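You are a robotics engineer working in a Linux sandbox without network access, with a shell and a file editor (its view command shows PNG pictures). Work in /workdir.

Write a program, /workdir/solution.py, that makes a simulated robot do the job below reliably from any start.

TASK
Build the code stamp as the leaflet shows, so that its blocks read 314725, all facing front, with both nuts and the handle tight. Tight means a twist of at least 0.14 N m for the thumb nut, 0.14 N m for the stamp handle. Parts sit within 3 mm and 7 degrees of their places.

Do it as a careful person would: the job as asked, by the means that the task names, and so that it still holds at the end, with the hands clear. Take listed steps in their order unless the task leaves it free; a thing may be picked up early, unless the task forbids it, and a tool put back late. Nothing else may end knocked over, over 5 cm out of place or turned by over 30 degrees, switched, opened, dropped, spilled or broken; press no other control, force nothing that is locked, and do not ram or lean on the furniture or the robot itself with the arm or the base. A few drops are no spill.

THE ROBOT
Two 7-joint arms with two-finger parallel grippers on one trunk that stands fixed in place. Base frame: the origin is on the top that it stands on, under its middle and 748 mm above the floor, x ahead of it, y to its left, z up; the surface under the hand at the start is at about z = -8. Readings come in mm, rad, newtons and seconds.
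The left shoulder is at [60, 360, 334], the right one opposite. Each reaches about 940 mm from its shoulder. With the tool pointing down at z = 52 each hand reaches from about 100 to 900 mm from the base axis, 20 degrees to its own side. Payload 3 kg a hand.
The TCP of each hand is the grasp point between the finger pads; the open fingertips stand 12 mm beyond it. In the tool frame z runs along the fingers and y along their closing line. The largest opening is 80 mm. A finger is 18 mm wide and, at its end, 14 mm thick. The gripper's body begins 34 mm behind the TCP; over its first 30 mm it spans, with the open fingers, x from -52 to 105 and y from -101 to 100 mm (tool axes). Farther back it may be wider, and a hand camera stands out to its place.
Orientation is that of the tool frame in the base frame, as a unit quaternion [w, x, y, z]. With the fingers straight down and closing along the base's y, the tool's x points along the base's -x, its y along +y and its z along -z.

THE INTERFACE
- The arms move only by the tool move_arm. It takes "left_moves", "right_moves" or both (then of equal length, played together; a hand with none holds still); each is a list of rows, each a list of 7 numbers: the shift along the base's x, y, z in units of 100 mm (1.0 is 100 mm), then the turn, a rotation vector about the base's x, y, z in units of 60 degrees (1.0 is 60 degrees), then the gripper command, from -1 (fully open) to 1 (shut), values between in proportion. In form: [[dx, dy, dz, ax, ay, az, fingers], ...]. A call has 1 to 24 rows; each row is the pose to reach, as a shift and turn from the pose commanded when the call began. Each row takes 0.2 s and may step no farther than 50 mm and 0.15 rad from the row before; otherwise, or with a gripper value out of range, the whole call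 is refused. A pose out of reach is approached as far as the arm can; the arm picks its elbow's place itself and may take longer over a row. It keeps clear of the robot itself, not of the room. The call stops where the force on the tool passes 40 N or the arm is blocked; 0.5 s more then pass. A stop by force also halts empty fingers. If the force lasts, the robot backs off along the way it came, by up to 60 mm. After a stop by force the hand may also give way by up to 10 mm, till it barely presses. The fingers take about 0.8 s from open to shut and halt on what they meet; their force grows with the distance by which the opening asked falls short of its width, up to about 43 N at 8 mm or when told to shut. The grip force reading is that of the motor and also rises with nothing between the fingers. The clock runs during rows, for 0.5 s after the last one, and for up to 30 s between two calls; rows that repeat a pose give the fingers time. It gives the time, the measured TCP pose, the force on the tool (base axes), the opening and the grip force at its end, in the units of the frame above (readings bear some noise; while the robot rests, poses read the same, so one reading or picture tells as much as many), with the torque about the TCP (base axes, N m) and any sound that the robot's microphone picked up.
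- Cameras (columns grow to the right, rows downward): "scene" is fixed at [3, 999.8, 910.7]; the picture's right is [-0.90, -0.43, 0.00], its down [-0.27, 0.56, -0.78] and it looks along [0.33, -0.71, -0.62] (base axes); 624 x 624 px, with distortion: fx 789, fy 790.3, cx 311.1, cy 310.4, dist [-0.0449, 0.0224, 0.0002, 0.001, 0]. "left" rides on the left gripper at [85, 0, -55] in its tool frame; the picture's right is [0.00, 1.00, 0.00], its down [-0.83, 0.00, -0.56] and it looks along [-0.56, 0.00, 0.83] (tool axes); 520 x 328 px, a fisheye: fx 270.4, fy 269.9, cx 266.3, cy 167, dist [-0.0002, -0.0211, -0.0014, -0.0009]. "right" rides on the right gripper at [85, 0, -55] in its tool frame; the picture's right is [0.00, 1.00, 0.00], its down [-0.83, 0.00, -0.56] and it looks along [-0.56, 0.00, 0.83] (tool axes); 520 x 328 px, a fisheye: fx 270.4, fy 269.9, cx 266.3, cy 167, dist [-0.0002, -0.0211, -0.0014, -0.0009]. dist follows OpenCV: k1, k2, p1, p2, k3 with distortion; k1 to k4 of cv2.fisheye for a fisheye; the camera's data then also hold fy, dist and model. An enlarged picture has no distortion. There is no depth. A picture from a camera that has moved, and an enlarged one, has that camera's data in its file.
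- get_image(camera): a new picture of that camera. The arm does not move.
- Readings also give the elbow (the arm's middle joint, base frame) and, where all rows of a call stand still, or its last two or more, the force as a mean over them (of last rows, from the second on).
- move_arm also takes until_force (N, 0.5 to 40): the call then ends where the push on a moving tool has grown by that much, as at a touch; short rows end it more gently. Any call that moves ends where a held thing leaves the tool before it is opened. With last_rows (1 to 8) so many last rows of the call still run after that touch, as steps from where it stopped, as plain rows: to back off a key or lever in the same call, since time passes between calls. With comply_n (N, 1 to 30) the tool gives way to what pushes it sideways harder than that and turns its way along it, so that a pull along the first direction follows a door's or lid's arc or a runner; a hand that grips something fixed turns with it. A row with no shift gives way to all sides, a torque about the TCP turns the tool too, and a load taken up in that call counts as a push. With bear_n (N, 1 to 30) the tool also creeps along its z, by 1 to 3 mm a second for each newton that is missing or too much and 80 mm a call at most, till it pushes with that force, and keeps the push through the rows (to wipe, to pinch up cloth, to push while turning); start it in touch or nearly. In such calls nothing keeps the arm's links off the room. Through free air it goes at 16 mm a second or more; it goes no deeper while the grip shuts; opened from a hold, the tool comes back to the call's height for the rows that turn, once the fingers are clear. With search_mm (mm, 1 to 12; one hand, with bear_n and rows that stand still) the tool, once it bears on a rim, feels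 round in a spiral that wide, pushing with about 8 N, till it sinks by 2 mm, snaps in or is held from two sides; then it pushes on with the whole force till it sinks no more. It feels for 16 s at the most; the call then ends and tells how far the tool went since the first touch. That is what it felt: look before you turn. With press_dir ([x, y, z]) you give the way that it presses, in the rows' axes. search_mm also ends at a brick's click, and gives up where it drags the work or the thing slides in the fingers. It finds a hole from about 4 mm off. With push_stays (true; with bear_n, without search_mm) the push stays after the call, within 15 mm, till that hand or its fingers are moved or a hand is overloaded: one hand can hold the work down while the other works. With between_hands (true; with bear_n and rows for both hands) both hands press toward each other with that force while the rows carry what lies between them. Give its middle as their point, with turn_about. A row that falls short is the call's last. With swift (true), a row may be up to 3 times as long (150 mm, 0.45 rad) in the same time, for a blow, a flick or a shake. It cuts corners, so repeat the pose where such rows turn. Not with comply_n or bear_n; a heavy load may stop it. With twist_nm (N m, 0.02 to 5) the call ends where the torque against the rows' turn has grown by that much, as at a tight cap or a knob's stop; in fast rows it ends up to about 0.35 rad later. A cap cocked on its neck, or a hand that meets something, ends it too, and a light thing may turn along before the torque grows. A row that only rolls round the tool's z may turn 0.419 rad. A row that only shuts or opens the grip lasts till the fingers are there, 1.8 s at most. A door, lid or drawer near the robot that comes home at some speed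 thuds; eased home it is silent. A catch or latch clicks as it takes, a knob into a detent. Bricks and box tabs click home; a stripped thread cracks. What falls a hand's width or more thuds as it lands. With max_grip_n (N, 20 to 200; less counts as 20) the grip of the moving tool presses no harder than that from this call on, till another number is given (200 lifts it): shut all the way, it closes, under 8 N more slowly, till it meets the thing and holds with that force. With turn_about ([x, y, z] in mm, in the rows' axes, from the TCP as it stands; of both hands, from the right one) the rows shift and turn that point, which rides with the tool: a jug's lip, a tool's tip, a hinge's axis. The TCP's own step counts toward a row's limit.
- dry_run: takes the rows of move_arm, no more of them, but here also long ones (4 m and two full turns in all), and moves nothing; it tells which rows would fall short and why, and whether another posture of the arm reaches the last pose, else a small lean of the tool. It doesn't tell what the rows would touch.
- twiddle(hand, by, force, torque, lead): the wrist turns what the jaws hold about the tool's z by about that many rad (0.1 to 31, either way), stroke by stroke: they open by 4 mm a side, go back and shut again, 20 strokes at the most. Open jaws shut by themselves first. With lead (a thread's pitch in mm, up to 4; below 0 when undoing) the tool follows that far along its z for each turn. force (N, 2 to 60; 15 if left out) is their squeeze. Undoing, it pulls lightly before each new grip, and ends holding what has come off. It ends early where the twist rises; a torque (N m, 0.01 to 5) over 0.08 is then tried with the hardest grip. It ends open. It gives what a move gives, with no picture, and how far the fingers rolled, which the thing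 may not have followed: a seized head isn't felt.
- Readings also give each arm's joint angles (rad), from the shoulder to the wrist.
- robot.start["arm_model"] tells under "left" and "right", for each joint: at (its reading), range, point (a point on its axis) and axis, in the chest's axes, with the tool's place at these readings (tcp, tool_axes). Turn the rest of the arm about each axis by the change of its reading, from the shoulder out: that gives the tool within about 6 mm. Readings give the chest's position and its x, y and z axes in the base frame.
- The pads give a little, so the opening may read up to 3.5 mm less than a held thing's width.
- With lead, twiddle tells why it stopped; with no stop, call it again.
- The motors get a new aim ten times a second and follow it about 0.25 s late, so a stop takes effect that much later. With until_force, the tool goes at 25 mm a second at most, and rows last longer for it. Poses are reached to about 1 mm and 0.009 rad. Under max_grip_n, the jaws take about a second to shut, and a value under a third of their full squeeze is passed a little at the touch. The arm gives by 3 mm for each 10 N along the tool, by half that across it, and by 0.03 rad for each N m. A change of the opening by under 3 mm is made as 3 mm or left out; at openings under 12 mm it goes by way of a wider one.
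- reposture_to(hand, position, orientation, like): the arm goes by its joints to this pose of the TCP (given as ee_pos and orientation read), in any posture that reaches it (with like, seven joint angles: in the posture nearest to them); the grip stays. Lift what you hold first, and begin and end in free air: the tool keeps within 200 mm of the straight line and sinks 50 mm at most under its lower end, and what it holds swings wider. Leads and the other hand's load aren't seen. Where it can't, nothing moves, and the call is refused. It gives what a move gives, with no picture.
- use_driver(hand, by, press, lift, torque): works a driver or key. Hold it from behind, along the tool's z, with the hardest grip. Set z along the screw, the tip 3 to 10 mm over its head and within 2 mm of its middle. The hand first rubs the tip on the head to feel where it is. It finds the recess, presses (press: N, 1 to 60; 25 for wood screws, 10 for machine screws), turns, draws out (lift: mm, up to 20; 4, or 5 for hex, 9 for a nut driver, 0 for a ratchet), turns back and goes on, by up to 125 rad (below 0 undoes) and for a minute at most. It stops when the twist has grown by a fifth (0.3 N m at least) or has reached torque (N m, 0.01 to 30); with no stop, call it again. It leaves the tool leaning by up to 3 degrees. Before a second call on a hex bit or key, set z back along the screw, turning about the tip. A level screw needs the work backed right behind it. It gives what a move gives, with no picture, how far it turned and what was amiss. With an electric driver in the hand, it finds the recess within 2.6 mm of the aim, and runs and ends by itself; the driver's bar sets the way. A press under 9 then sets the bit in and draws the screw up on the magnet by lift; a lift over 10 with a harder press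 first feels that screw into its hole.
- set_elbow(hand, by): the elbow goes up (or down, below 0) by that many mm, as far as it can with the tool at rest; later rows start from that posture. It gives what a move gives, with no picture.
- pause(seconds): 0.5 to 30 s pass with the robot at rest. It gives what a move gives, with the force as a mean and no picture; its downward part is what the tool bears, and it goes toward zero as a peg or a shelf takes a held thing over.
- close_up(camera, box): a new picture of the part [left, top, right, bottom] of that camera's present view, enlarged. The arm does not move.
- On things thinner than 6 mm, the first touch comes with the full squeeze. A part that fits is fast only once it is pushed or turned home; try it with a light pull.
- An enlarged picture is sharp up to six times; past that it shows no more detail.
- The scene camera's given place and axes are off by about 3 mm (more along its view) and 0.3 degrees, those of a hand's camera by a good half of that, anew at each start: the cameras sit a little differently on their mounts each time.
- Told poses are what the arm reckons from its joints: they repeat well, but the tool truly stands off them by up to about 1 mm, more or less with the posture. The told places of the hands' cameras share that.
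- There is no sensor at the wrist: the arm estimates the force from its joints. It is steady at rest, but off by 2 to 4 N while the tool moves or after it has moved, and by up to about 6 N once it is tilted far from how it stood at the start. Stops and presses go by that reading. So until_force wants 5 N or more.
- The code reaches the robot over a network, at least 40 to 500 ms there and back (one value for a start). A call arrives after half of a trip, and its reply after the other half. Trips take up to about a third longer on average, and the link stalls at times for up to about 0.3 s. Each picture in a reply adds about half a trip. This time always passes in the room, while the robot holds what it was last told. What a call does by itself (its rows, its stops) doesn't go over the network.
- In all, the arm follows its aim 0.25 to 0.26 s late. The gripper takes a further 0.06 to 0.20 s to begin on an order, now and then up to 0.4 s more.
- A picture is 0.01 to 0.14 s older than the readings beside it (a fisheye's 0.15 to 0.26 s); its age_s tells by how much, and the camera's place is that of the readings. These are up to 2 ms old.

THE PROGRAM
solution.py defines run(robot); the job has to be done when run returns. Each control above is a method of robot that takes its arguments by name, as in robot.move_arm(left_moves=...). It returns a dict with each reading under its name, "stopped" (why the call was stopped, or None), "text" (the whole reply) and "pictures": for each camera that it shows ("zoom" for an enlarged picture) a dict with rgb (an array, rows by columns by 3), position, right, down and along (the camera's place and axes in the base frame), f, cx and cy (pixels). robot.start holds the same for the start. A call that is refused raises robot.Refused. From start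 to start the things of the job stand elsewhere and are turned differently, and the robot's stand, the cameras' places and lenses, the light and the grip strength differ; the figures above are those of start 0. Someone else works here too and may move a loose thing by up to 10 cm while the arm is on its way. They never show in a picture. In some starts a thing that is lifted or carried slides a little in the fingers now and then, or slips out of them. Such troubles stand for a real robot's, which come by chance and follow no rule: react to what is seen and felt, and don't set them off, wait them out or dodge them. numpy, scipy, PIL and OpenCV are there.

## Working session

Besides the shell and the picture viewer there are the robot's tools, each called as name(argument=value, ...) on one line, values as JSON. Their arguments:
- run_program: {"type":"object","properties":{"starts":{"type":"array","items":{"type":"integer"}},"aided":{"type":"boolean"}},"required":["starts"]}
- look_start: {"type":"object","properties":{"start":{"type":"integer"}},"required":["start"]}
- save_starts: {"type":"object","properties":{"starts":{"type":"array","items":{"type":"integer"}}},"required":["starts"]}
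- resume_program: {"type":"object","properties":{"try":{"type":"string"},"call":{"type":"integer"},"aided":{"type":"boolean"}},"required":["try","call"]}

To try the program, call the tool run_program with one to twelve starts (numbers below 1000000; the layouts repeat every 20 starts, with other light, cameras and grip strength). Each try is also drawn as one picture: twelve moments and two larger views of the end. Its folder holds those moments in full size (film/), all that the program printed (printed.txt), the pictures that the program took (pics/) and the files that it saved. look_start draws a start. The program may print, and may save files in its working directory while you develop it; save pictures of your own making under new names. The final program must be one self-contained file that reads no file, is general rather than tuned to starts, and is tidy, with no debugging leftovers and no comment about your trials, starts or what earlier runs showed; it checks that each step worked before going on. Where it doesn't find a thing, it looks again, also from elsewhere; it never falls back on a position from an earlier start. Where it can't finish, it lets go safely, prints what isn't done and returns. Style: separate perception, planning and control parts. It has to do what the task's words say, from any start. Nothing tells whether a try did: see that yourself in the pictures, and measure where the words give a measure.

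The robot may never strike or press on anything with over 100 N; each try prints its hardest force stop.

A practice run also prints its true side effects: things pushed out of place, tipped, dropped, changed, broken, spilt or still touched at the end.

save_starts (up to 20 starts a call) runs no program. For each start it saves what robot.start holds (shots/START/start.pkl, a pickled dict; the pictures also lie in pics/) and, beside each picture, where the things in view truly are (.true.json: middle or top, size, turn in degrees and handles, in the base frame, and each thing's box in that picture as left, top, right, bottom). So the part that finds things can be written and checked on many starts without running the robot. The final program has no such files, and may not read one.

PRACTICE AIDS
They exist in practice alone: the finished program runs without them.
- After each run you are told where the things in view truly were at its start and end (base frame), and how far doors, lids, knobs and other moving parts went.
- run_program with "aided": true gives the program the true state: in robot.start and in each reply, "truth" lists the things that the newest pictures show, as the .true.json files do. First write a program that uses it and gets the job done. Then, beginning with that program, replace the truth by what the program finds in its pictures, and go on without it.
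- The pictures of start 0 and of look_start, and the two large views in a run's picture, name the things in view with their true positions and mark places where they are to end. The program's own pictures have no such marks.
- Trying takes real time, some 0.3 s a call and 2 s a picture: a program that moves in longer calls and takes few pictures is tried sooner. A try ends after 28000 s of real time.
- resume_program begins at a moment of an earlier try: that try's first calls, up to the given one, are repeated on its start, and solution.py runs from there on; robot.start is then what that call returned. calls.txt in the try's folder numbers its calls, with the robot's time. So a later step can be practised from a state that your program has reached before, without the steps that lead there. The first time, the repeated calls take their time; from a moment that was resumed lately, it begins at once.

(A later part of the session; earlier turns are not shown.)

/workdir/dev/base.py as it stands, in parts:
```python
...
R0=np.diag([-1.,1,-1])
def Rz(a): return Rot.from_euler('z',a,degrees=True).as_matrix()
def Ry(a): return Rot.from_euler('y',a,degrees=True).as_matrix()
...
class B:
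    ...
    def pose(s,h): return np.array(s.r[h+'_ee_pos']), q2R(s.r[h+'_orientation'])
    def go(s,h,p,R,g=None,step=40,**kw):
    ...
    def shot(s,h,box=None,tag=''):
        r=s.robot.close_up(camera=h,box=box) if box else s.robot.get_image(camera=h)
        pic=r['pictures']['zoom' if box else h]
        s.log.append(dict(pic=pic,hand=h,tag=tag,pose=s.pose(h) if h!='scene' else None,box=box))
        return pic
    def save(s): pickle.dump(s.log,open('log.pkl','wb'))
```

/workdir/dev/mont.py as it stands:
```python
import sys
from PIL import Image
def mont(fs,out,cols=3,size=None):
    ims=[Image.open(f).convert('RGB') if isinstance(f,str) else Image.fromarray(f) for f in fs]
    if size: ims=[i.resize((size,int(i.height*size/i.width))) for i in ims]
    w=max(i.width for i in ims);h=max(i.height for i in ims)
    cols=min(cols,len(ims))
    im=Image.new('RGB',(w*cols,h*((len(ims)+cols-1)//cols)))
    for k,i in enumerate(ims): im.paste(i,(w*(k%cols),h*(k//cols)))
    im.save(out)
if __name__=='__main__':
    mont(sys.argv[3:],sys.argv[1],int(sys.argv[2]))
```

View /tmp/a.png

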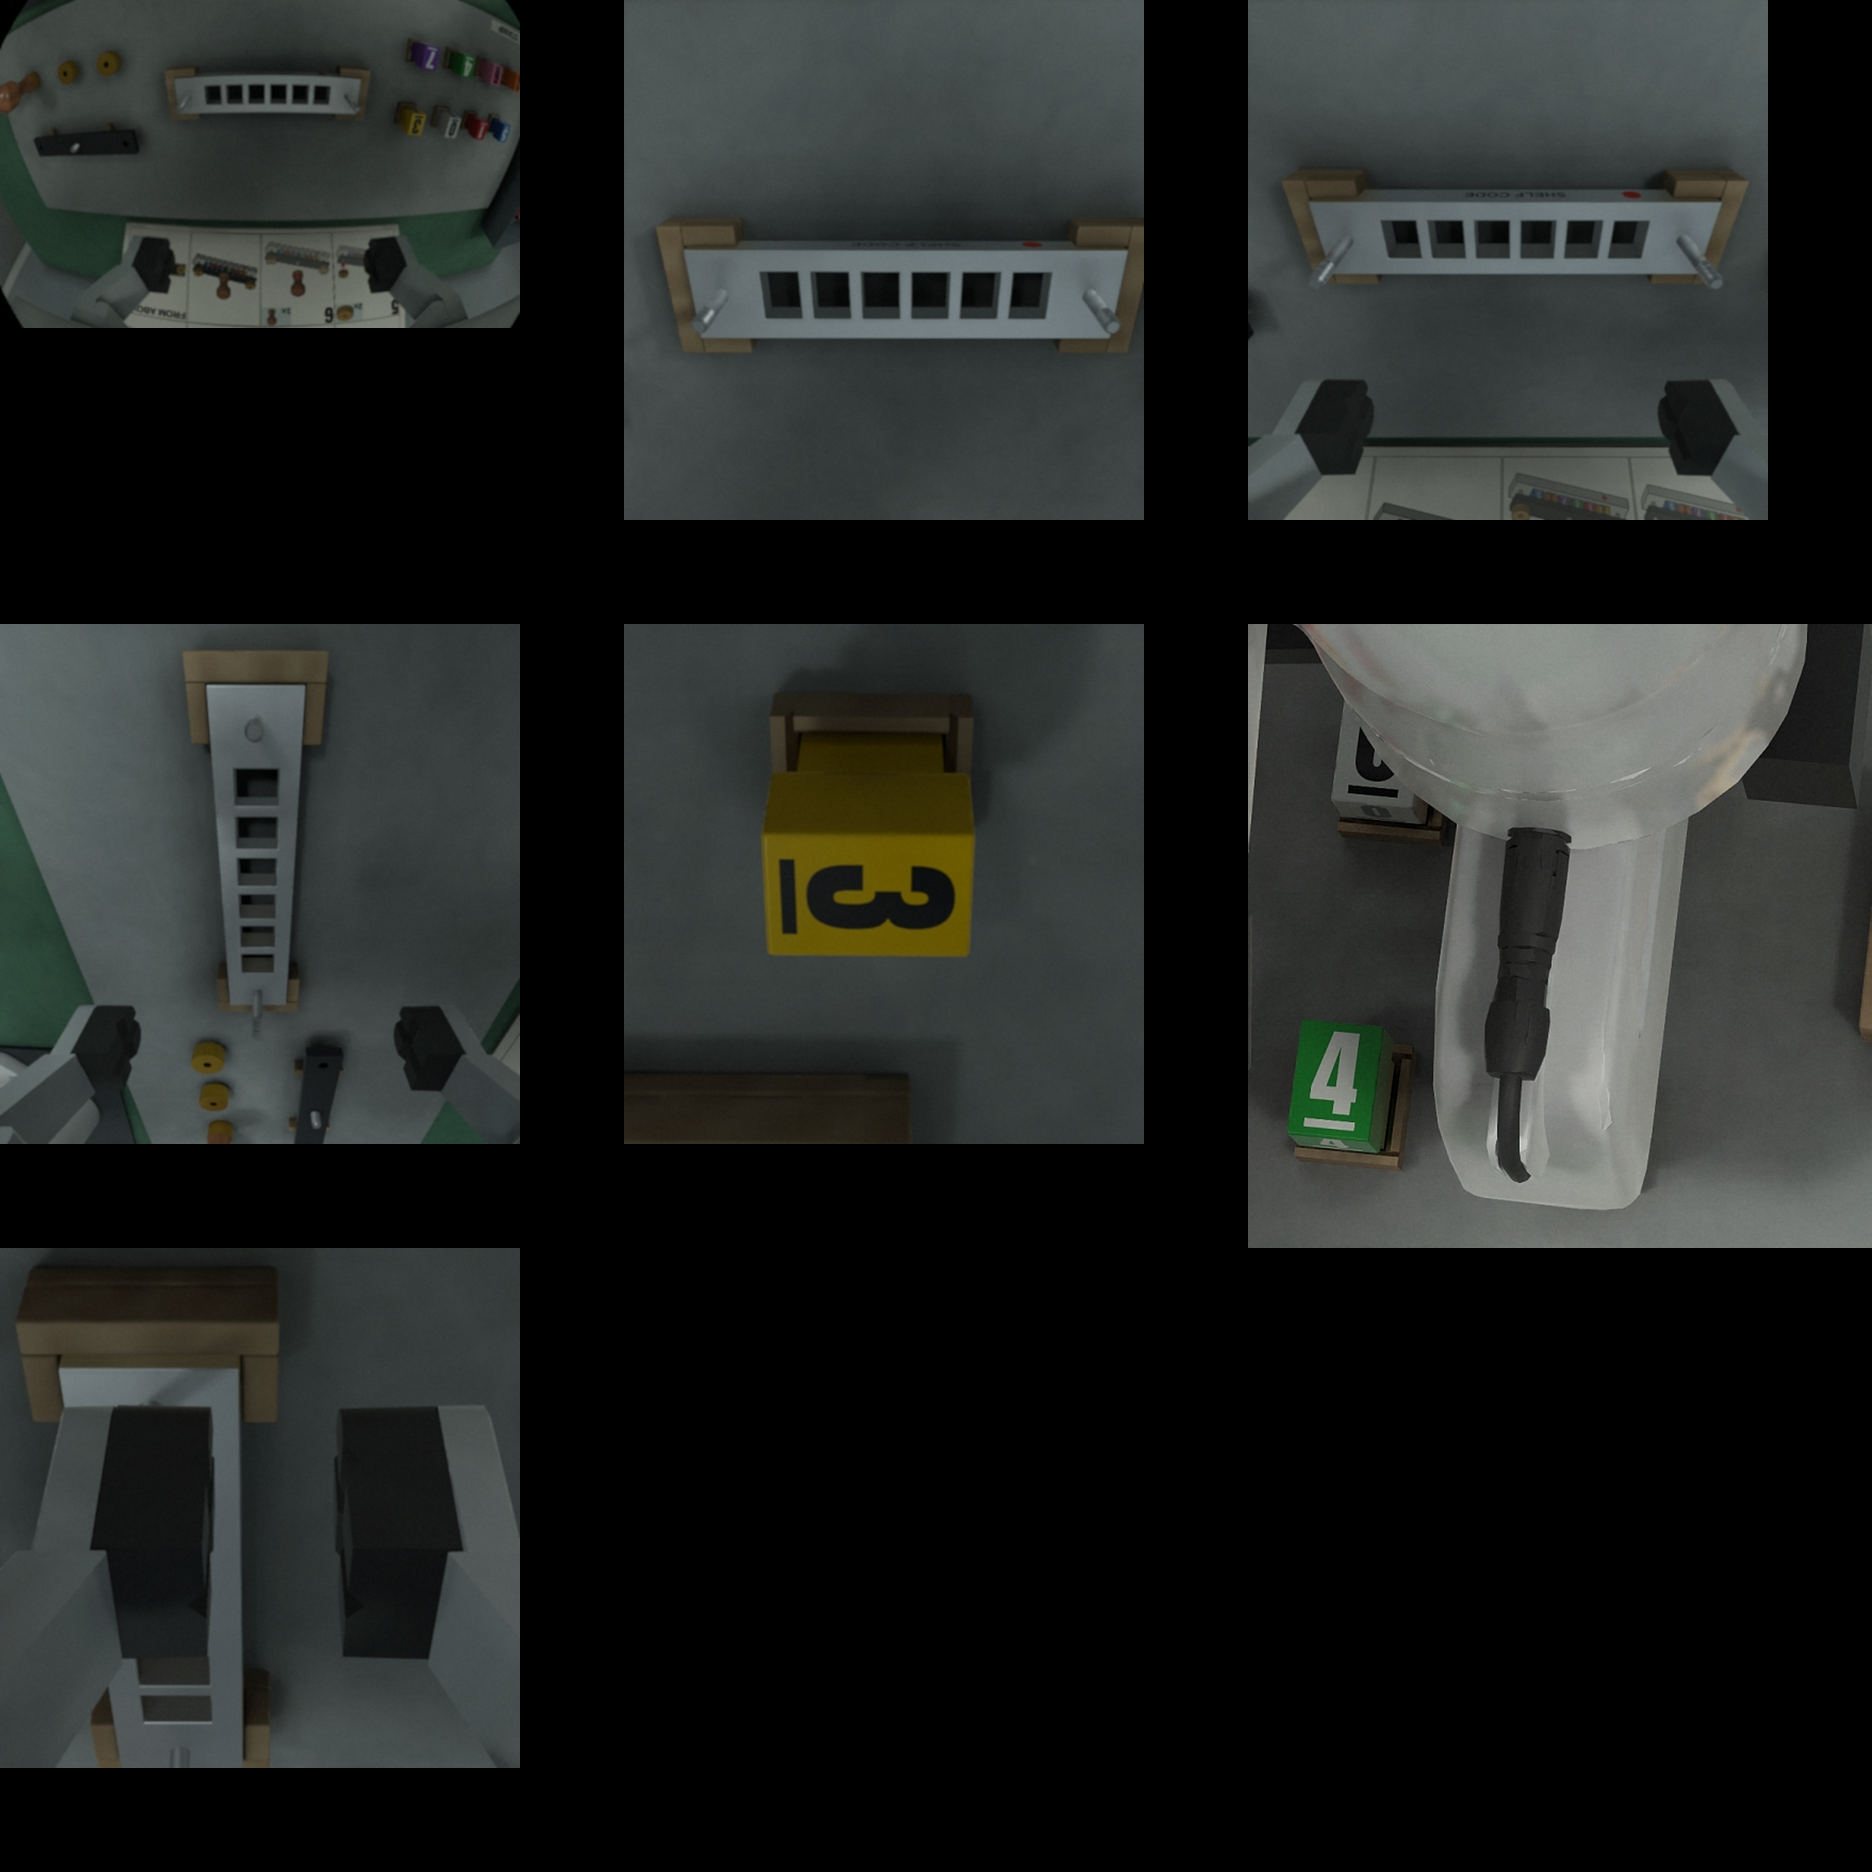

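View /workdir/runs/003_start4/film.png

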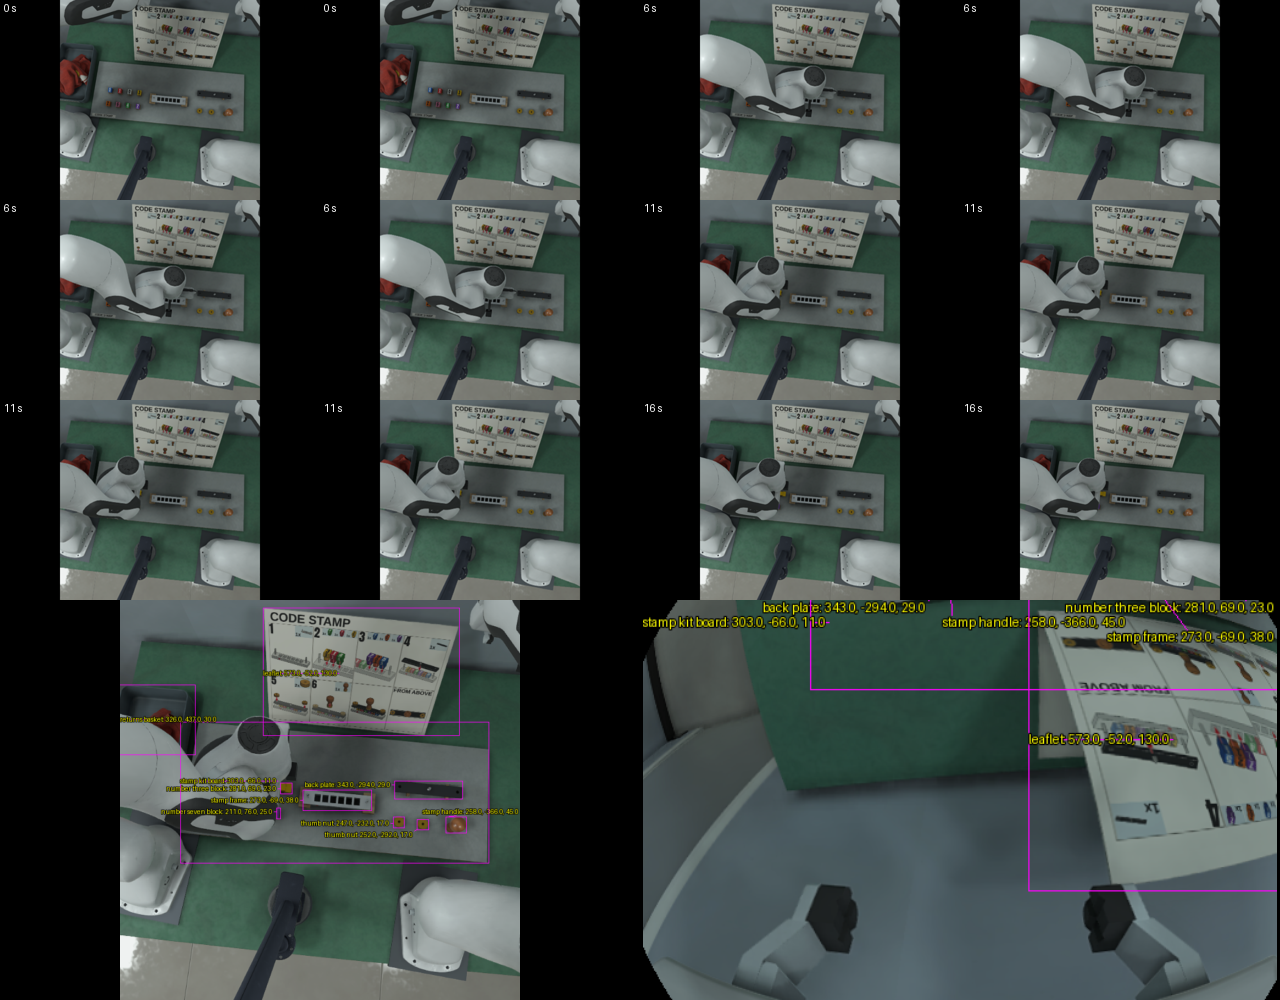

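```bash
cd /workdir; ls runs/003_start4/film; grep -n "dict_keys" runs/003_start4/printed.txt | cut -c380-700; grep -n "^\[{'name" runs/003_start4/printed.txt | cut -c1500-3000
```

```text
00_0s.png
01_0s.png
02_6s.png
03_6s.png
04_6s.png
05_6s.png
06_11s.png
07_11s.png
08_11s.png
09_11s.png
10_16s.png
11_16s.png
l's z of", 'chest position', 'chest axes', 'truth', 'pictures'])
': -85.0, 'tilt': 0, 'foot_top_z': [14.0, 61.0]}, {'name': 'stamp kit board', 'centre': [303.0, -66.0, 11.0], 'size': [780.0, 300.0, 28.0], 'yaw': -85.0, 'tilt': 0, 'foot_top_z': [-3.0, 25.0]}, {'name': 'number zero block', 'centre': [276.0, 132.0, 25.0], 'size': [17.0, 24.0, 32.0], 'yaw': -85.0, 'tilt': 0, 'foot_top_z': [9.0, 41.0]}, {'name': 'leaflet', 'centre': [573.0, -52.0, 130.0], 'size': [420.0, 193.0, 265.0], 'yaw': -85.0, 'tilt': 0, 'foot_top_z': [-3.0, 262.0]}, {'name': 'number six block', 'centre': [202.0, 176.0, 25.0], 'size': [17.0, 24.0, 32.0], 'yaw': -85.0, 'tilt': 0, 'foot_top_z': [9.0, 41.0]}]
```

```bash
cd /workdir; cat > dev/geo.py <<'E'
import numpy as np, cv2, pickle, json
from PIL import Image
def load(path):
    d=json.load(open(path.replace('.png','.json'))); d={k:(np.array(v) if isinstance(v,list) else v) for k,v in d.items()}
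    d['rgb']=np.array(Image.open(path).convert('RGB')); return d
def axes(p):
    M=np.stack([p['right'],p['down'],p['along']],1); U,_,V=np.linalg.svd(M); return U@V
def proj(p,X):
    c=(np.asarray(X,float)-p['position'])@axes(p)
    x,y,z=c[...,0],c[...,1],c[...,2]
    m=p.get('model')
    if m=='fisheye':
        r=np.hypot(x,y); t=np.arctan2(r,z); k=p['dist']
        s=t*(1+k[0]*t**2+k[1]*t**4+k[2]*t**6+k[3]*t**8)/np.maximum(r,1e-9); a,b=x*s,y*s
    else:
        a,b=x/z,y/z
        if m=='radial':
            k=p['dist']; r2=a*a+b*b; s=1+k[0]*r2+k[1]*r2**2+k[4]*r2**3
            a,b=a*s+2*k[2]*a*b+k[3]*(r2+2*a*a), b*s+k[2]*(r2+2*b*b)+2*k[3]*a*b
    return np.stack([p['f']*a+p['cx'],p.get('fy',p['f'])*b+p['cy']],-1)
def ray(p,uv):
    uv=np.asarray(uv,float)
    d=np.stack([(uv[...,0]-p['cx'])/p['f'],(uv[...,1]-p['cy'])/p['f'],np.ones(uv.shape[:-1])],-1)
    return d@axes(p).T
def tri(obs):
    A=np.zeros((3,3));b=np.zeros(3)
    for p,uv in obs:
        d=ray(p,uv);d/=np.linalg.norm(d);M=np.eye(3)-np.outer(d,d);A+=M;b+=M@p['position']
    return np.linalg.solve(A,b)
def onz(p,uv,z):
    d=ray(p,uv); return p['position']+d*((z-p['position'][2])/d[...,2])[...,None]
E
python3 - <<'E'
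import sys; sys.path.insert(0,'dev')
from geo import *
from base import Rz
L=pickle.load(open('runs/003_start4/log.pkl','rb'))
a,b,c,d=[L[i]['pic'] for i in (1,2,3,4)]
O=np.array([273,-69,9.]); R=Rz(-85)
def loc(X): return np.round((X-O)@R,1)
print(loc(tri([(a,(686-624,251)),(b,(1311-1248,203))])),loc(tri([(a,(1124-624,251)),(b,(1721-1248,203))])))
for z in (25,26,27,28,29):
  print(z,[loc(onz(b,uv,z))[:2] for uv in [(63,203),(473,203),(133,220),(173,220),(143,258),(360,220),(402,220)]])
  print(z,[loc(onz(a,uv,z))[:2] for uv in [(62,251),(500,251),(136,272),(177,272),(143,319),(386,272),(428,272)]])
print([loc(onz(d,uv,41)) for uv in [(139,209),(350,209),(144,330),(346,330)]])
E
cat dev/base.py > solution.py; cat >> solution.py <<'E'
def run(robot):
    b=B(robot)
    print(robot.dry_run(left_moves=[[-3.7,0.5,-2.7,0,0,-1.5,0]])['text'])
    b.go('left',[450,500,300],R0)
    b.go('right',[300,-50,200],Rz(90)@R0)
    def dry(h,p,R):
        p0,Ra=b.pose(h); w=Rot.from_matrix(R@Ra.T).as_rotvec()/(np.pi/3)
        up=np.array(p)+[0,0,100]
        r=robot.dry_run(**{h+'_moves':[[float(x) for x in list((q-p0)/100)+list(w)+[0]] for q in (up,np.array(p))]})
        print(h,p,r['text'].replace('\n',' | ')[:400])
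        return r
    for p in [(336,376,30),(285,401,30),(404,362,30),(253,397,30),(198,226,30),(210,281,30)]:
        r=dry('right',p,Rz(80)@R0)
        dry('left',p,Rz(-100)@R0)
    print({k:v for k,v in r.items() if k!='pictures'})
    O=np.array([273.,-69,9.]); yaw=5
    def W(u,v,z): return O+Rz(yaw)@np.array([v,-u,z])
    RR=Rz(yaw+90)@R0
    b.go('right',W(-150,20,80),RR,g=0)
    b.shot('right',[206,130,326,250],'three')
    b.go('right',W(-150,20,30),RR,g=0,step=15)
    b.shot('right',[206,208,326,328],'three')
    b.r=robot.move_arm(right_moves=[[0,0,0,0,0,0,1]]); b.g['right']=1
    print(b.r['text'])
    b.go('right',W(-150,20,60),RR,g=1,step=10)
    print(b.r['text'])
    p=b.shot('right',[206,208,326,328],'held')
    b.go('right',W(-47.5,0,60),RR,g=1,step=20)
    p=b.shot('right',[186,168,346,328],'held')
    p=b.shot('right',None,'held')
    b.save()
E
```

```text
[ 83.2 -17.5  19.6] [-85.3 -18.1  22.9]
25 [array([ 85.3, -15.9]), array([-89.7, -15.2]), array([57.1, -7.8]), array([39.6, -7.8]), array([56.3, 11.8]), array([-42.5,  -7.4]), array([-60.9,  -7.3])]
25 [array([ 84.5, -16.5]), array([-87.7, -16. ]), array([56.5, -8.2]), array([40.1, -8.2]), array([56.3, 11.4]), array([-43.7,  -7.9]), array([-60.5,  -7.8])]
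26 [array([ 84.7, -16.4]), array([-89. , -15.7]), array([56.7, -8.3]), array([39.3, -8.2]), array([55.9, 11.2]), array([-42.2,  -7.9]), array([-60.5,  -7.8])]
26 [array([ 84.1, -16.8]), array([-87.3, -16.2]), array([56.3, -8.5]), array([39.9, -8.5]), array([56.1, 11. ]), array([-43.5,  -8.2]), array([-60.3,  -8.1])]
27 [array([ 84.1, -16.8]), array([-88.4, -16.1]), array([56.3, -8.8]), array([39. , -8.7]), array([55.5, 10.6]), array([-41.9,  -8.4]), array([-60.1,  -8.3])]
27 [array([ 83.8, -17.1]), array([-86.9, -16.5]), array([56.1, -8.8]), array([39.8, -8.8]), array([55.8, 10.7]), array([-43.3,  -8.5]), array([-60. ,  -8.4])]
28 [array([ 83.6, -17.2]), array([-87.8, -16.6]), array([55.9, -9.3]), array([38.8, -9.2]), array([55.2,  9.9]), array([-41.6,  -8.9]), array([-59.7,  -8.8])]
28 [array([ 83.4, -17.3]), array([-86.6, -16.8]), array([55.8, -9.1]), array([39.6, -9.1]), array([55.6, 10.3]), array([-43.1,  -8.8]), array([-59.8,  -8.8])]
29 [array([ 83. , -17.7]), array([-87.2, -17. ]), array([55.6, -9.8]), array([38.5, -9.7]), array([54.8,  9.3]), array([-41.3,  -9.4]), array([-59.3,  -9.3])]
29 [array([ 83. , -17.6]), array([-86.2, -17.1]), array([55.6, -9.4]), array([39.4, -9.4]), array([55.4,  9.9]), array([-43. ,  -9.1]), array([-59.5,  -9.1])]
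[array([-157.1,   10.3,   32. ]), array([-157.2,   34.1,   32. ]), array([-140.4,   10.1,   32. ]), array([-140.5,   34.3,   32. ])]
```

run_program(starts=[4])

```text
start 4: the program ran to its end; ended at 17 s after 25 calls; force stops 0; side effects: cs three is still touched; picture: runs/004_start4/film.png
truly, at the start (base frame, mm): number one block middle [272.0, 182.0, 25.0], turned -85.0 degrees; number two block middle [198.0, 226.0, 25.0], turned -85.0 degrees; number three block middle [280.0, 82.0, 25.0], turned -85.0 degrees; number four block middle [206.0, 126.0, 25.0], turned -85.0 degrees; number five block middle [268.0, 232.0, 25.0], turned -85.0 degrees; number seven block middle [211.0, 76.0, 25.0], turned -85.0 degrees; back plate middle [343.0, -294.0, 29.0], turned -85.0 degrees; thumb nut middle [247.0, -232.0, 17.0], turned -85.0 degrees; thumb nut middle [252.0, -292.0, 17.0], turned -85.0 degrees; stamp handle middle [258.0, -366.0, 45.0], turned -85.0 degrees; leaflet middle [573.0, -52.0, 130.0], turned -85.0 degrees; number zero block middle [276.0, 132.0, 25.0], turned -85.0 degrees
truly, at the end (base frame, mm): number one block middle [269.0, 150.0, 25.0], turned -85.0 degrees; number two block middle [195.0, 194.0, 25.0], turned -85.0 degrees; number three block middle [269.0, -16.0, 57.0], turned -85.0 degrees; number four block middle [204.0, 94.0, 25.0], turned -85.0 degrees; number five block middle [265.0, 200.0, 25.0], turned -85.0 degrees; number seven block middle [209.0, 45.0, 25.0], turned -85.0 degrees; back plate middle [343.0, -324.0, 29.0], turned -85.0 degrees; thumb nut middle [247.0, -263.0, 17.0], turned -85.0 degrees; thumb nut middle [252.0, -323.0, 17.0], turned -85.0 degrees; stamp frame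 middle [272.0, -102.0, 39.0], turned -85.0 degrees; stamp kit board middle [302.0, -98.0, 11.0], turned -85.0 degrees; number zero block middle [274.0, 101.0, 25.0], turned -85.0 degrees; number six block middle [200.0, 144.0, 25.0], turned -85.0 degrees; leaflet middle [573.0, -52.0, 130.0], turned -85.0 degrees; red t-shirt middle [316.0, 445.0, 34.0], its own corners (two of the hem, then the upper outer ends) [[248.0, 446.0, 3.0], [310.0, 444.0, 3.0], [358.0, 358.0, 4.0], [254.0, 502.0, 2.0]], the middle of its top edge [420.0, 430.0, 3.0], 19% lying open; returns basket middle [326.0, 437.0, 30.0], turned -85.0 degrees
w 2: the arm would meet the robot's body; short by 89.0 mm and 0.0 rad; no clear posture reaches the last pose from here; it does with the tool turned by [0.087, 0.524, 0.0] rad about the base axes)"}
go right [279.9  82.2  89. ] -> [280.5, 82.2, 89.1] rot err [ 0.41 -0.06 -0.11] None [] 0.9s [0.723, 0.325, 0.354, 2.403, -0.26, 0.452, -0.365] [0.0, -0.1, 1.2] 40.0
go right [279.9  82.2  39. ] -> [279.7, 82.2, 39.4] rot err [-0.24 -0.09 -0.19] None [] 0.8s [0.78, 0.457, 0.274, 2.381, -0.358, 0.335, -0.295] [0.8, -0.2, 1.2] 40.0
clock: 12.9
left_ee_pos: [449.5, 500.0, 299.8]
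left_orientation: [0.0, 0.0, 1.0, 0.0]
left_ft_force: [-0.3, -1.7, 0.1]
left_mean force: [-0.22, -1.66, 0.14]
left_ft_torque: [0.23, -0.12, 0.02]
left_finger_gap: 79.9
left_finger_force: 0.2
left_joint angles: [-0.072, -0.38, -0.265, 2.545, -0.119, 0.967, -0.253]
left_elbow: [15.0, 378.1, 656.9]
right_ee_pos: [279.9, 82.0, 39.5]
right_orientation: [-0.001, 0.738, -0.675, -0.003]
right_ft_force: [0.8, -0.1, 1.5]
right_mean force: [0.84, -0.08, 1.41]
right_ft_torque: [-0.07, -0.01, -0.11]
right_finger_gap: 23.5
right_finger_force: 28.7
right_joint angles: [0.78, 0.457, 0.274, 2.381, -0.358, 0.335, -0.295]
right_elbow: [194.0, -196.1, 583.1]
right joints allow a turn about the tool's z of: [3.316, -3.84]
chest position: [0.0, -0.1, 334.1]
chest axes: [[1.0, 0.0, 0.0], [0.0, 1.0, 0.0], [0.0, 0.0, 1.0]]
go right [279.9  82.2  69. ] -> [279.9, 82.1, 68.9] rot err [-0.16 -0.01  0.22] None [] 1.6s [0.742, 0.377, 0.325, 2.4, -0.307, 0.398, -0.325] [0.3, -0.5, 0.6] 23.5
clock: 14.2
left_ee_pos: [449.5, 499.9, 299.8]
left_orientation: [0.0, 0.0, 1.0, 0.0]
left_ft_force: [-0.1, -1.7, 0.3]
left_ft_torque: [0.23, -0.09, 0.02]
left_finger_gap: 79.9
left_finger_force: 0.0
left_joint angles: [-0.072, -0.38, -0.265, 2.545, -0.119, 0.967, -0.253]
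left_elbow: [15.0, 378.1, 656.9]
right_ee_pos: [279.9, 82.1, 68.9]
right_orientation: [-0.001, 0.736, -0.677, -0.001]
right_ft_force: [0.3, -0.5, 0.6]
right_ft_torque: [0.02, 0.0, -0.09]
right_finger_gap: 23.5
right_finger_force: 29.1
right_joint angles: [0.742, 0.377, 0.325, 2.4, -0.307, 0.398, -0.325]
right_elbow: [181.9, -212.9, 599.1]
right joints allow a turn about the tool's z of: [3.316, -3.84]
chest position: [0.0, -0.1, 334.1]
chest axes: [[1.0, 0.0, 0.0], [0.0, 1.0, 0.0], [0.0, 0.0, 1.0]]
go right [268.9 -21.7  69. ] -> [269.6, -17.3, 71.3] rot err [-0.58  0.38  0.06] None [] 3.3s [0.611, 0.197, 0.349, 2.709, -0.274, 0.244, -0.436] [0.2, 13.6, 2.3] 23.5
```

```bash
cd /workdir; head -18 runs/004_start4/printed.txt | cut -c1-330; python3 dev/mont.py /tmp/a.png 3 $(ls runs/004_start4/pics/*.png | grep -v /000)
```

```text
left hand would fall short: row 1 (row 1: joint 4 at its end (1 is at the shoulder); short by 79.0 mm and 0.262 rad; another posture of the arm reaches the last pose)
go left [450 500 300] -> [449.5, 499.9, 299.8] rot err [0.   0.11 0.11] None [] 1.3s [-0.072, -0.38, -0.265, 2.545, -0.117, 0.967, -0.253] [-0.5, -2.0, 1.0] 79.9
go right [300 -50 200] -> [299.4, -50.1, 199.9] rot err [ 0.    0.16 -0.  ] None [] 1.7s [0.613, -0.257, 0.319, 2.728, 0.127, 0.66, -0.75] [0.2, 0.0, 0.9] 79.9
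right (336, 376, 30) every row is in reach
left (336, 376, 30) every row is in reach
right (285, 401, 30) every row is in reach
left (285, 401, 30) left hand would fall short: row 1, 2 (row 1: the arm would meet the robot's body; short by 45.0 mm and 0.297 rad; another posture of the arm reaches the last pose)
right (404, 362, 30) every row is in reach
left (404, 362, 30) every row is in reach
right (253, 397, 30) right hand would fall short: row 1, 2 (row 1: the arm would meet the other arm; short by 45.0 mm and 0.017 rad; another posture of the arm reaches the last pose)
left (253, 397, 30) left hand would fall short: row 1, 2 (row 1: joint 2, 4 at its end (1 is at the shoulder); short by 71.0 mm and 0.436 rad; another posture of the arm reaches the last pose)
right (198, 226, 30) every row is in reach
left (198, 226, 30) left hand would fall short: row 1, 2 (row 1: the arm would meet the robot's body; short by 186.0 mm and 0.803 rad; another posture of the arm reaches the last pose)
right (210, 281, 30) right hand would fall short: row 2 (row 2: the arm would meet the robot's body; short by 89.0 mm and 0.0 rad; no clear posture reaches the last pose from here; it does with the tool turned by [0.087, 0.524, 0.0] rad about the base axes)
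left (210, 281, 30) left hand would fall short: row 1, 2 (row 1: the arm would meet the robot's body; short by 159.0 mm and 0.768 rad; no clear posture reaches the last pose from here; it does with the tool turned by [0.087, 0.524, 0.0] rad about the base axes)
{'stopped': None, 'text': "right hand would fall short: row 2 (row 2: the arm would meet the robot's body; short by 89.0 mm and 0.0 rad; no clear posture reaches the last pose from here; it does with the tool turned by [0.087, 0.524, 0.0] rad about the base axes)", 'right hand would fall short': "row 2 (row 2: the arm would meet
go right [279.9  82.2  89. ] -> [280.5, 82.2, 89.1] rot err [ 0.41 -0.06 -0.11] None [] 0.9s [0.723, 0.325, 0.354, 2.403, -0.26, 0.452, -0.365] [0.0, -0.1, 1.2] 40.0
go right [279.9  82.2  39. ] -> [279.7, 82.2, 39.4] rot err [-0.24 -0.09 -0.19] None [] 0.8s [0.78, 0.457, 0.274, 2.381, -0.358, 0.335, -0.295] [0.8, -0.2, 1.2] 40.0
```

View /tmp/a.png

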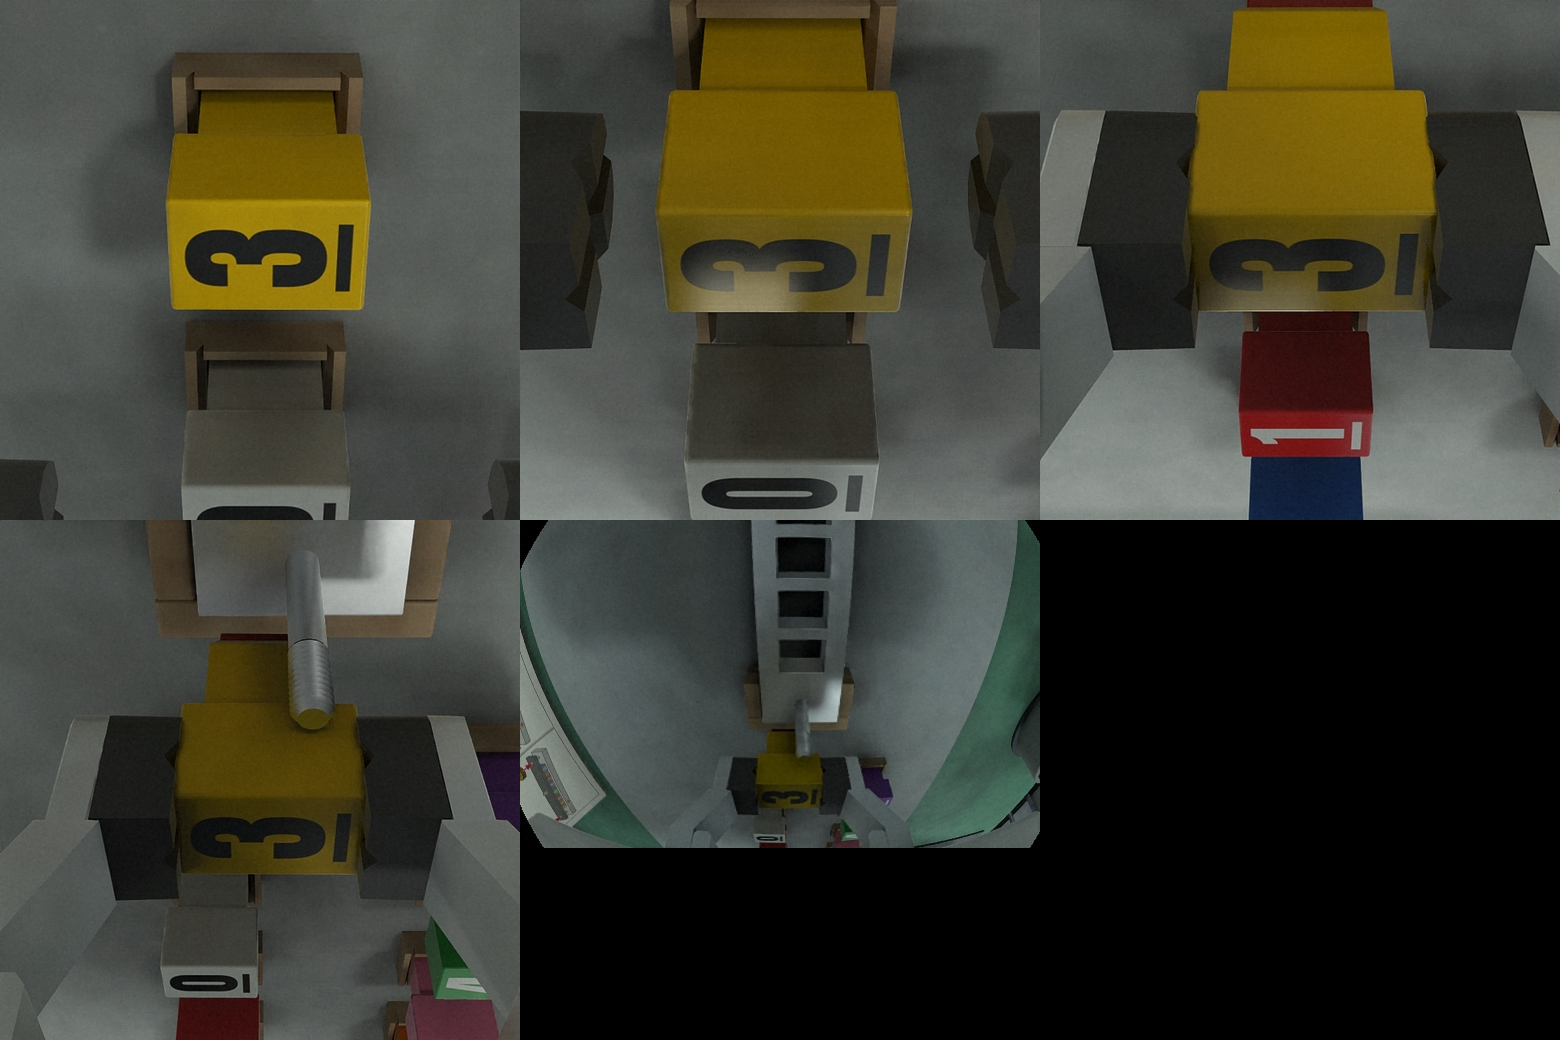

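```bash
cd /workdir; cat >> dev/base.py <<'E'
CAMP=np.array([85.,0,-55]); CAMR=np.array([[0,1,0],[-0.8267,0,-0.5627],[-0.5627,0,0.8267]]).T
def boxfor(b,h,P,rad):
    p,R=b.pose(h); c=(np.array(P)-(p+R@CAMP))@(R@CAMR); d=np.linalg.norm(c)
    r=np.hypot(c[0],c[1]); t=np.arctan2(r,c[2]); u=266+270*t*c[0]/r; v=167+270*t*c[1]/r
    k=max(270*np.arctan(rad/d),40)
    return [int(max(u-k,0)),int(max(v-k,0)),int(min(u+k,520)),int(min(v+k,328))]
def view(b,h,P,psi,height,rad,tag,back=0,tilt=0):
    R=Rz(psi)@Ry(-tilt)@R0
    p=np.array(P)+R@np.array([back,0,-height])
    b.go(h,p,R); b.r=b.robot.pause(seconds=0.5)
    b.shot(h,boxfor(b,h,P,rad),tag)
E
sed -i "s/print('go',h.*/if s.r['stopped'] or np.linalg.norm(s.pose(h)[0]-p)>3 and m==n: print('go',h,np.round(p,1),'->',s.r[h+'_ee_pos'],s.r['stopped'],s.r[h+'_joint angles'])/" dev/base.py
cat dev/base.py > solution.py; cat >> solution.py <<'E'
def run(robot):
    b=B(robot)
    O=np.array([316.,62,4.]); yaw=3
    def W(u,v,z): return O+Rz(yaw)@np.array([v,-u,z])
    b.go('left',[450,560,330],R0)
    b.go('right',[400,-50,307],R0)
    h='right'
    for psi in (0,45,90,135,180): view(b,h,W(0,0,19),yaw+psi,85,95,'frame')
    view(b,h,W(-60,0,25),yaw,50,40,'frameL')
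    view(b,h,W(-60,0,25),yaw+90,50,40,'frameL')
    view(b,h,W(-60,0,25),yaw+180,50,40,'frameL')
    view(b,h,W(-60,0,35),yaw+180,45,30,'frameL',back=40)
    view(b,h,W(-150,20,18),yaw+180,60,24,'three')
    for psi in (135,90,45,0): view(b,h,W(-150,20,18),yaw+psi,50,24,'three')
    # small moves
    for d in [0,0.2,0.2,0.2,0.2,-0.2,-0.2,-0.2,-0.2,0.5,0.5,-0.5,-0.5,1,-1,0]:
        b.r=robot.move_arm(right_moves=[[d/100,0,0,0,0,d/60,-1]]*2)
        print(d,b.r['right_ee_pos'],np.round(Rot.from_matrix(b.pose(h)[1]@R0.T).as_rotvec(degrees=True),2),b.r['right_ft_force'])
    b.go('right',[400,-50,307],R0)
    b.go('right',[450,-560,330],R0)
    h='left'
    b.go(h,[400,100,307],R0)
    PL=np.array([376,-165,22.]); N=np.array([283,-99,12.]); H=np.array([289,-234,40.])
    for psi in (0,-45,-90,-135,-180): view(b,h,PL,yaw+psi,90,95,'plate')
    for psi in (-180,-90,0): view(b,h,PL+[0,60,0],yaw+psi,60,40,'plateL')
    view(b,h,N,yaw,75,22,'nut')
    view(b,h,N,yaw-90,75,22,'nut')
    view(b,h,N,yaw-90,25,22,'nut')
    view(b,h,N,yaw-90,35,22,'nut',back=40)
    b.go(h,N+[0,0,110],Rz(yaw-90)@R0)
    for psi in (0,-90,-180): view(b,h,H,yaw+psi,70,45,'handle')
    view(b,h,H,yaw-180,55,45,'handle',back=40)
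    b.save()
E
```

```text
(no output)
```

run_program(starts=[10])

```text
start 10: the program ran to its end; ended at 167 s after 112 calls; force stops 0; side effects: none; picture: runs/005_start10/film.png
truly, at the start (base frame, mm): number one block middle [325.0, 313.0, 20.0], turned -87.0 degrees; number two block middle [253.0, 360.0, 20.0], turned -87.0 degrees; number three block middle [329.0, 213.0, 20.0], turned -87.0 degrees; number four block middle [257.0, 260.0, 20.0], turned -87.0 degrees; number five block middle [323.0, 363.0, 20.0], turned -87.0 degrees; number seven block middle [260.0, 210.0, 20.0], turned -87.0 degrees; back plate middle [376.0, -165.0, 24.0], turned -87.0 degrees; thumb nut middle [283.0, -99.0, 12.0], turned -87.0 degrees; thumb nut middle [286.0, -159.0, 12.0], turned -87.0 degrees; stamp handle middle [289.0, -234.0, 40.0], turned -87.0 degrees; leaflet middle [616.0, 76.0, 125.0], turned -87.0 degrees; red t-shirt middle [380.0, 574.0, 29.0], its own corners (two of the hem, then the upper outer ends) [[312.0, 577.0, -3.0], [373.0, 574.0, -2.0], [418.0, 485.0, -1.0], [320.0, 634.0, -3.0]], the middle of its top edge [483.0, 555.0, -2.0], 19% lying open; returns basket middle [389.0, 566.0, 25.0], turned -87.0 degrees; stamp kit board middle [346.0, 64.0, 6.0], turned -87.0 degrees; number zero block middle [327.0, 263.0, 20.0], turned -87.0 degrees; stamp frame middle [316.0, 62.0, 33.0], turned -87.0 degrees
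truly, at the end (base frame, mm): number one block middle [325.0, 313.0, 20.0], turned -87.0 degrees; number two block middle [253.0, 360.0, 20.0], turned -87.0 degrees; number three block middle [329.0, 213.0, 20.0], turned -87.0 degrees; number four block middle [257.0, 260.0, 20.0], turned -87.0 degrees; number five block middle [323.0, 363.0, 20.0], turned -87.0 degrees; number seven block middle [260.0, 210.0, 20.0], turned -87.0 degrees; back plate middle [376.0, -165.0, 24.0], turned -87.0 degrees; thumb nut middle [283.0, -99.0, 12.0], turned -87.0 degrees; thumb nut middle [286.0, -159.0, 12.0], turned -87.0 degrees; stamp handle middle [289.0, -234.0, 40.0], turned -87.0 degrees; stamp frame middle [316.0, 62.0, 33.0], turned -87.0 degrees; stamp kit board middle [346.0, 64.0, 6.0], turned -87.0 degrees; leaflet middle [616.0, 76.0, 125.0], turned -87.0 degrees
0 [328.5, 212.8, 72.2] [0.11 0.23 2.98] [-1.2, -0.4, -0.6]
0.2 [328.5, 212.8, 72.2] [0.11 0.23 2.98] [-1.2, -0.3, -0.6]
0.2 [328.6, 212.8, 72.2] [0.11 0.23 3.55] [-1.0, -0.5, -1.0]
0.2 [328.5, 212.8, 72.2] [0.11 0.23 3.55] [-1.0, -0.5, -0.9]
0.2 [328.6, 212.8, 72.1] [0.11 0.23 4.01] [-0.4, -0.5, -0.7]
-0.2 [328.6, 212.8, 72.2] [0.11 0.23 4.01] [-0.5, -0.5, -0.7]
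-0.2 [328.6, 212.8, 72.1] [0.11 0.23 3.44] [-0.3, -1.5, -0.8]
-0.2 [328.6, 212.8, 72.1] [0.11 0.23 3.44] [-0.4, -1.5, -0.8]
-0.2 [328.6, 212.8, 72.1] [0.11 0.23 2.98] [-0.2, -1.4, -0.4]
0.5 [328.6, 212.8, 72.0] [0.11 0.23 3.55] [-0.2, -1.2, -0.6]
0.5 [328.6, 212.8, 72.0] [0.11 0.23 4.01] [-1.3, -1.0, -0.2]
-0.5 [328.6, 212.8, 71.9] [0.11 0.23 3.55] [-0.4, -1.1, -0.1]
-0.5 [328.6, 212.8, 71.9] [0.11 0.23 2.98] [0.5, -1.3, -0.4]
1 [328.6, 212.7, 71.8] [0.11 0.23 4.01] [-0.3, -0.8, -0.5]
-1 [328.8, 212.7, 71.8] [0.11 0.23 3.21] [-0.2, -1.1, -0.2]
0 [328.7, 212.7, 71.8] [0.11 0.23 3.21] [-0.2, -1.1, -0.3]
```

```bash
cd /workdir; python3 - <<'E'
import sys,pickle; sys.path.insert(0,'dev')
from mont import mont
L=pickle.load(open('runs/005_start10/log.pkl','rb'))
print([(i,l['tag']) for i,l in enumerate(L)])
mont([L[i]['pic']['rgb'] for i in (0,1,5,6,7,8,9,10,13)],'/tmp/a.png',3)
mont([L[i]['pic']['rgb'] for i in (14,16,19,20,23,24,25,27,29)],'/tmp/b.png',3)
E
```

```text
[(0, 'frame'), (1, 'frame'), (2, 'frame'), (3, 'frame'), (4, 'frame'), (5, 'frameL'), (6, 'frameL'), (7, 'frameL'), (8, 'frameL'), (9, 'three'), (10, 'three'), (11, 'three'), (12, 'three'), (13, 'three'), (14, 'plate'), (15, 'plate'), (16, 'plate'), (17, 'plate'), (18, 'plate'), (19, 'plateL'), (20, 'plateL'), (21, 'plateL'), (22, 'nut'), (23, 'nut'), (24, 'nut'), (25, 'nut'), (26, 'handle'), (27, 'handle'), (28, 'handle'), (29, 'handle')]
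```

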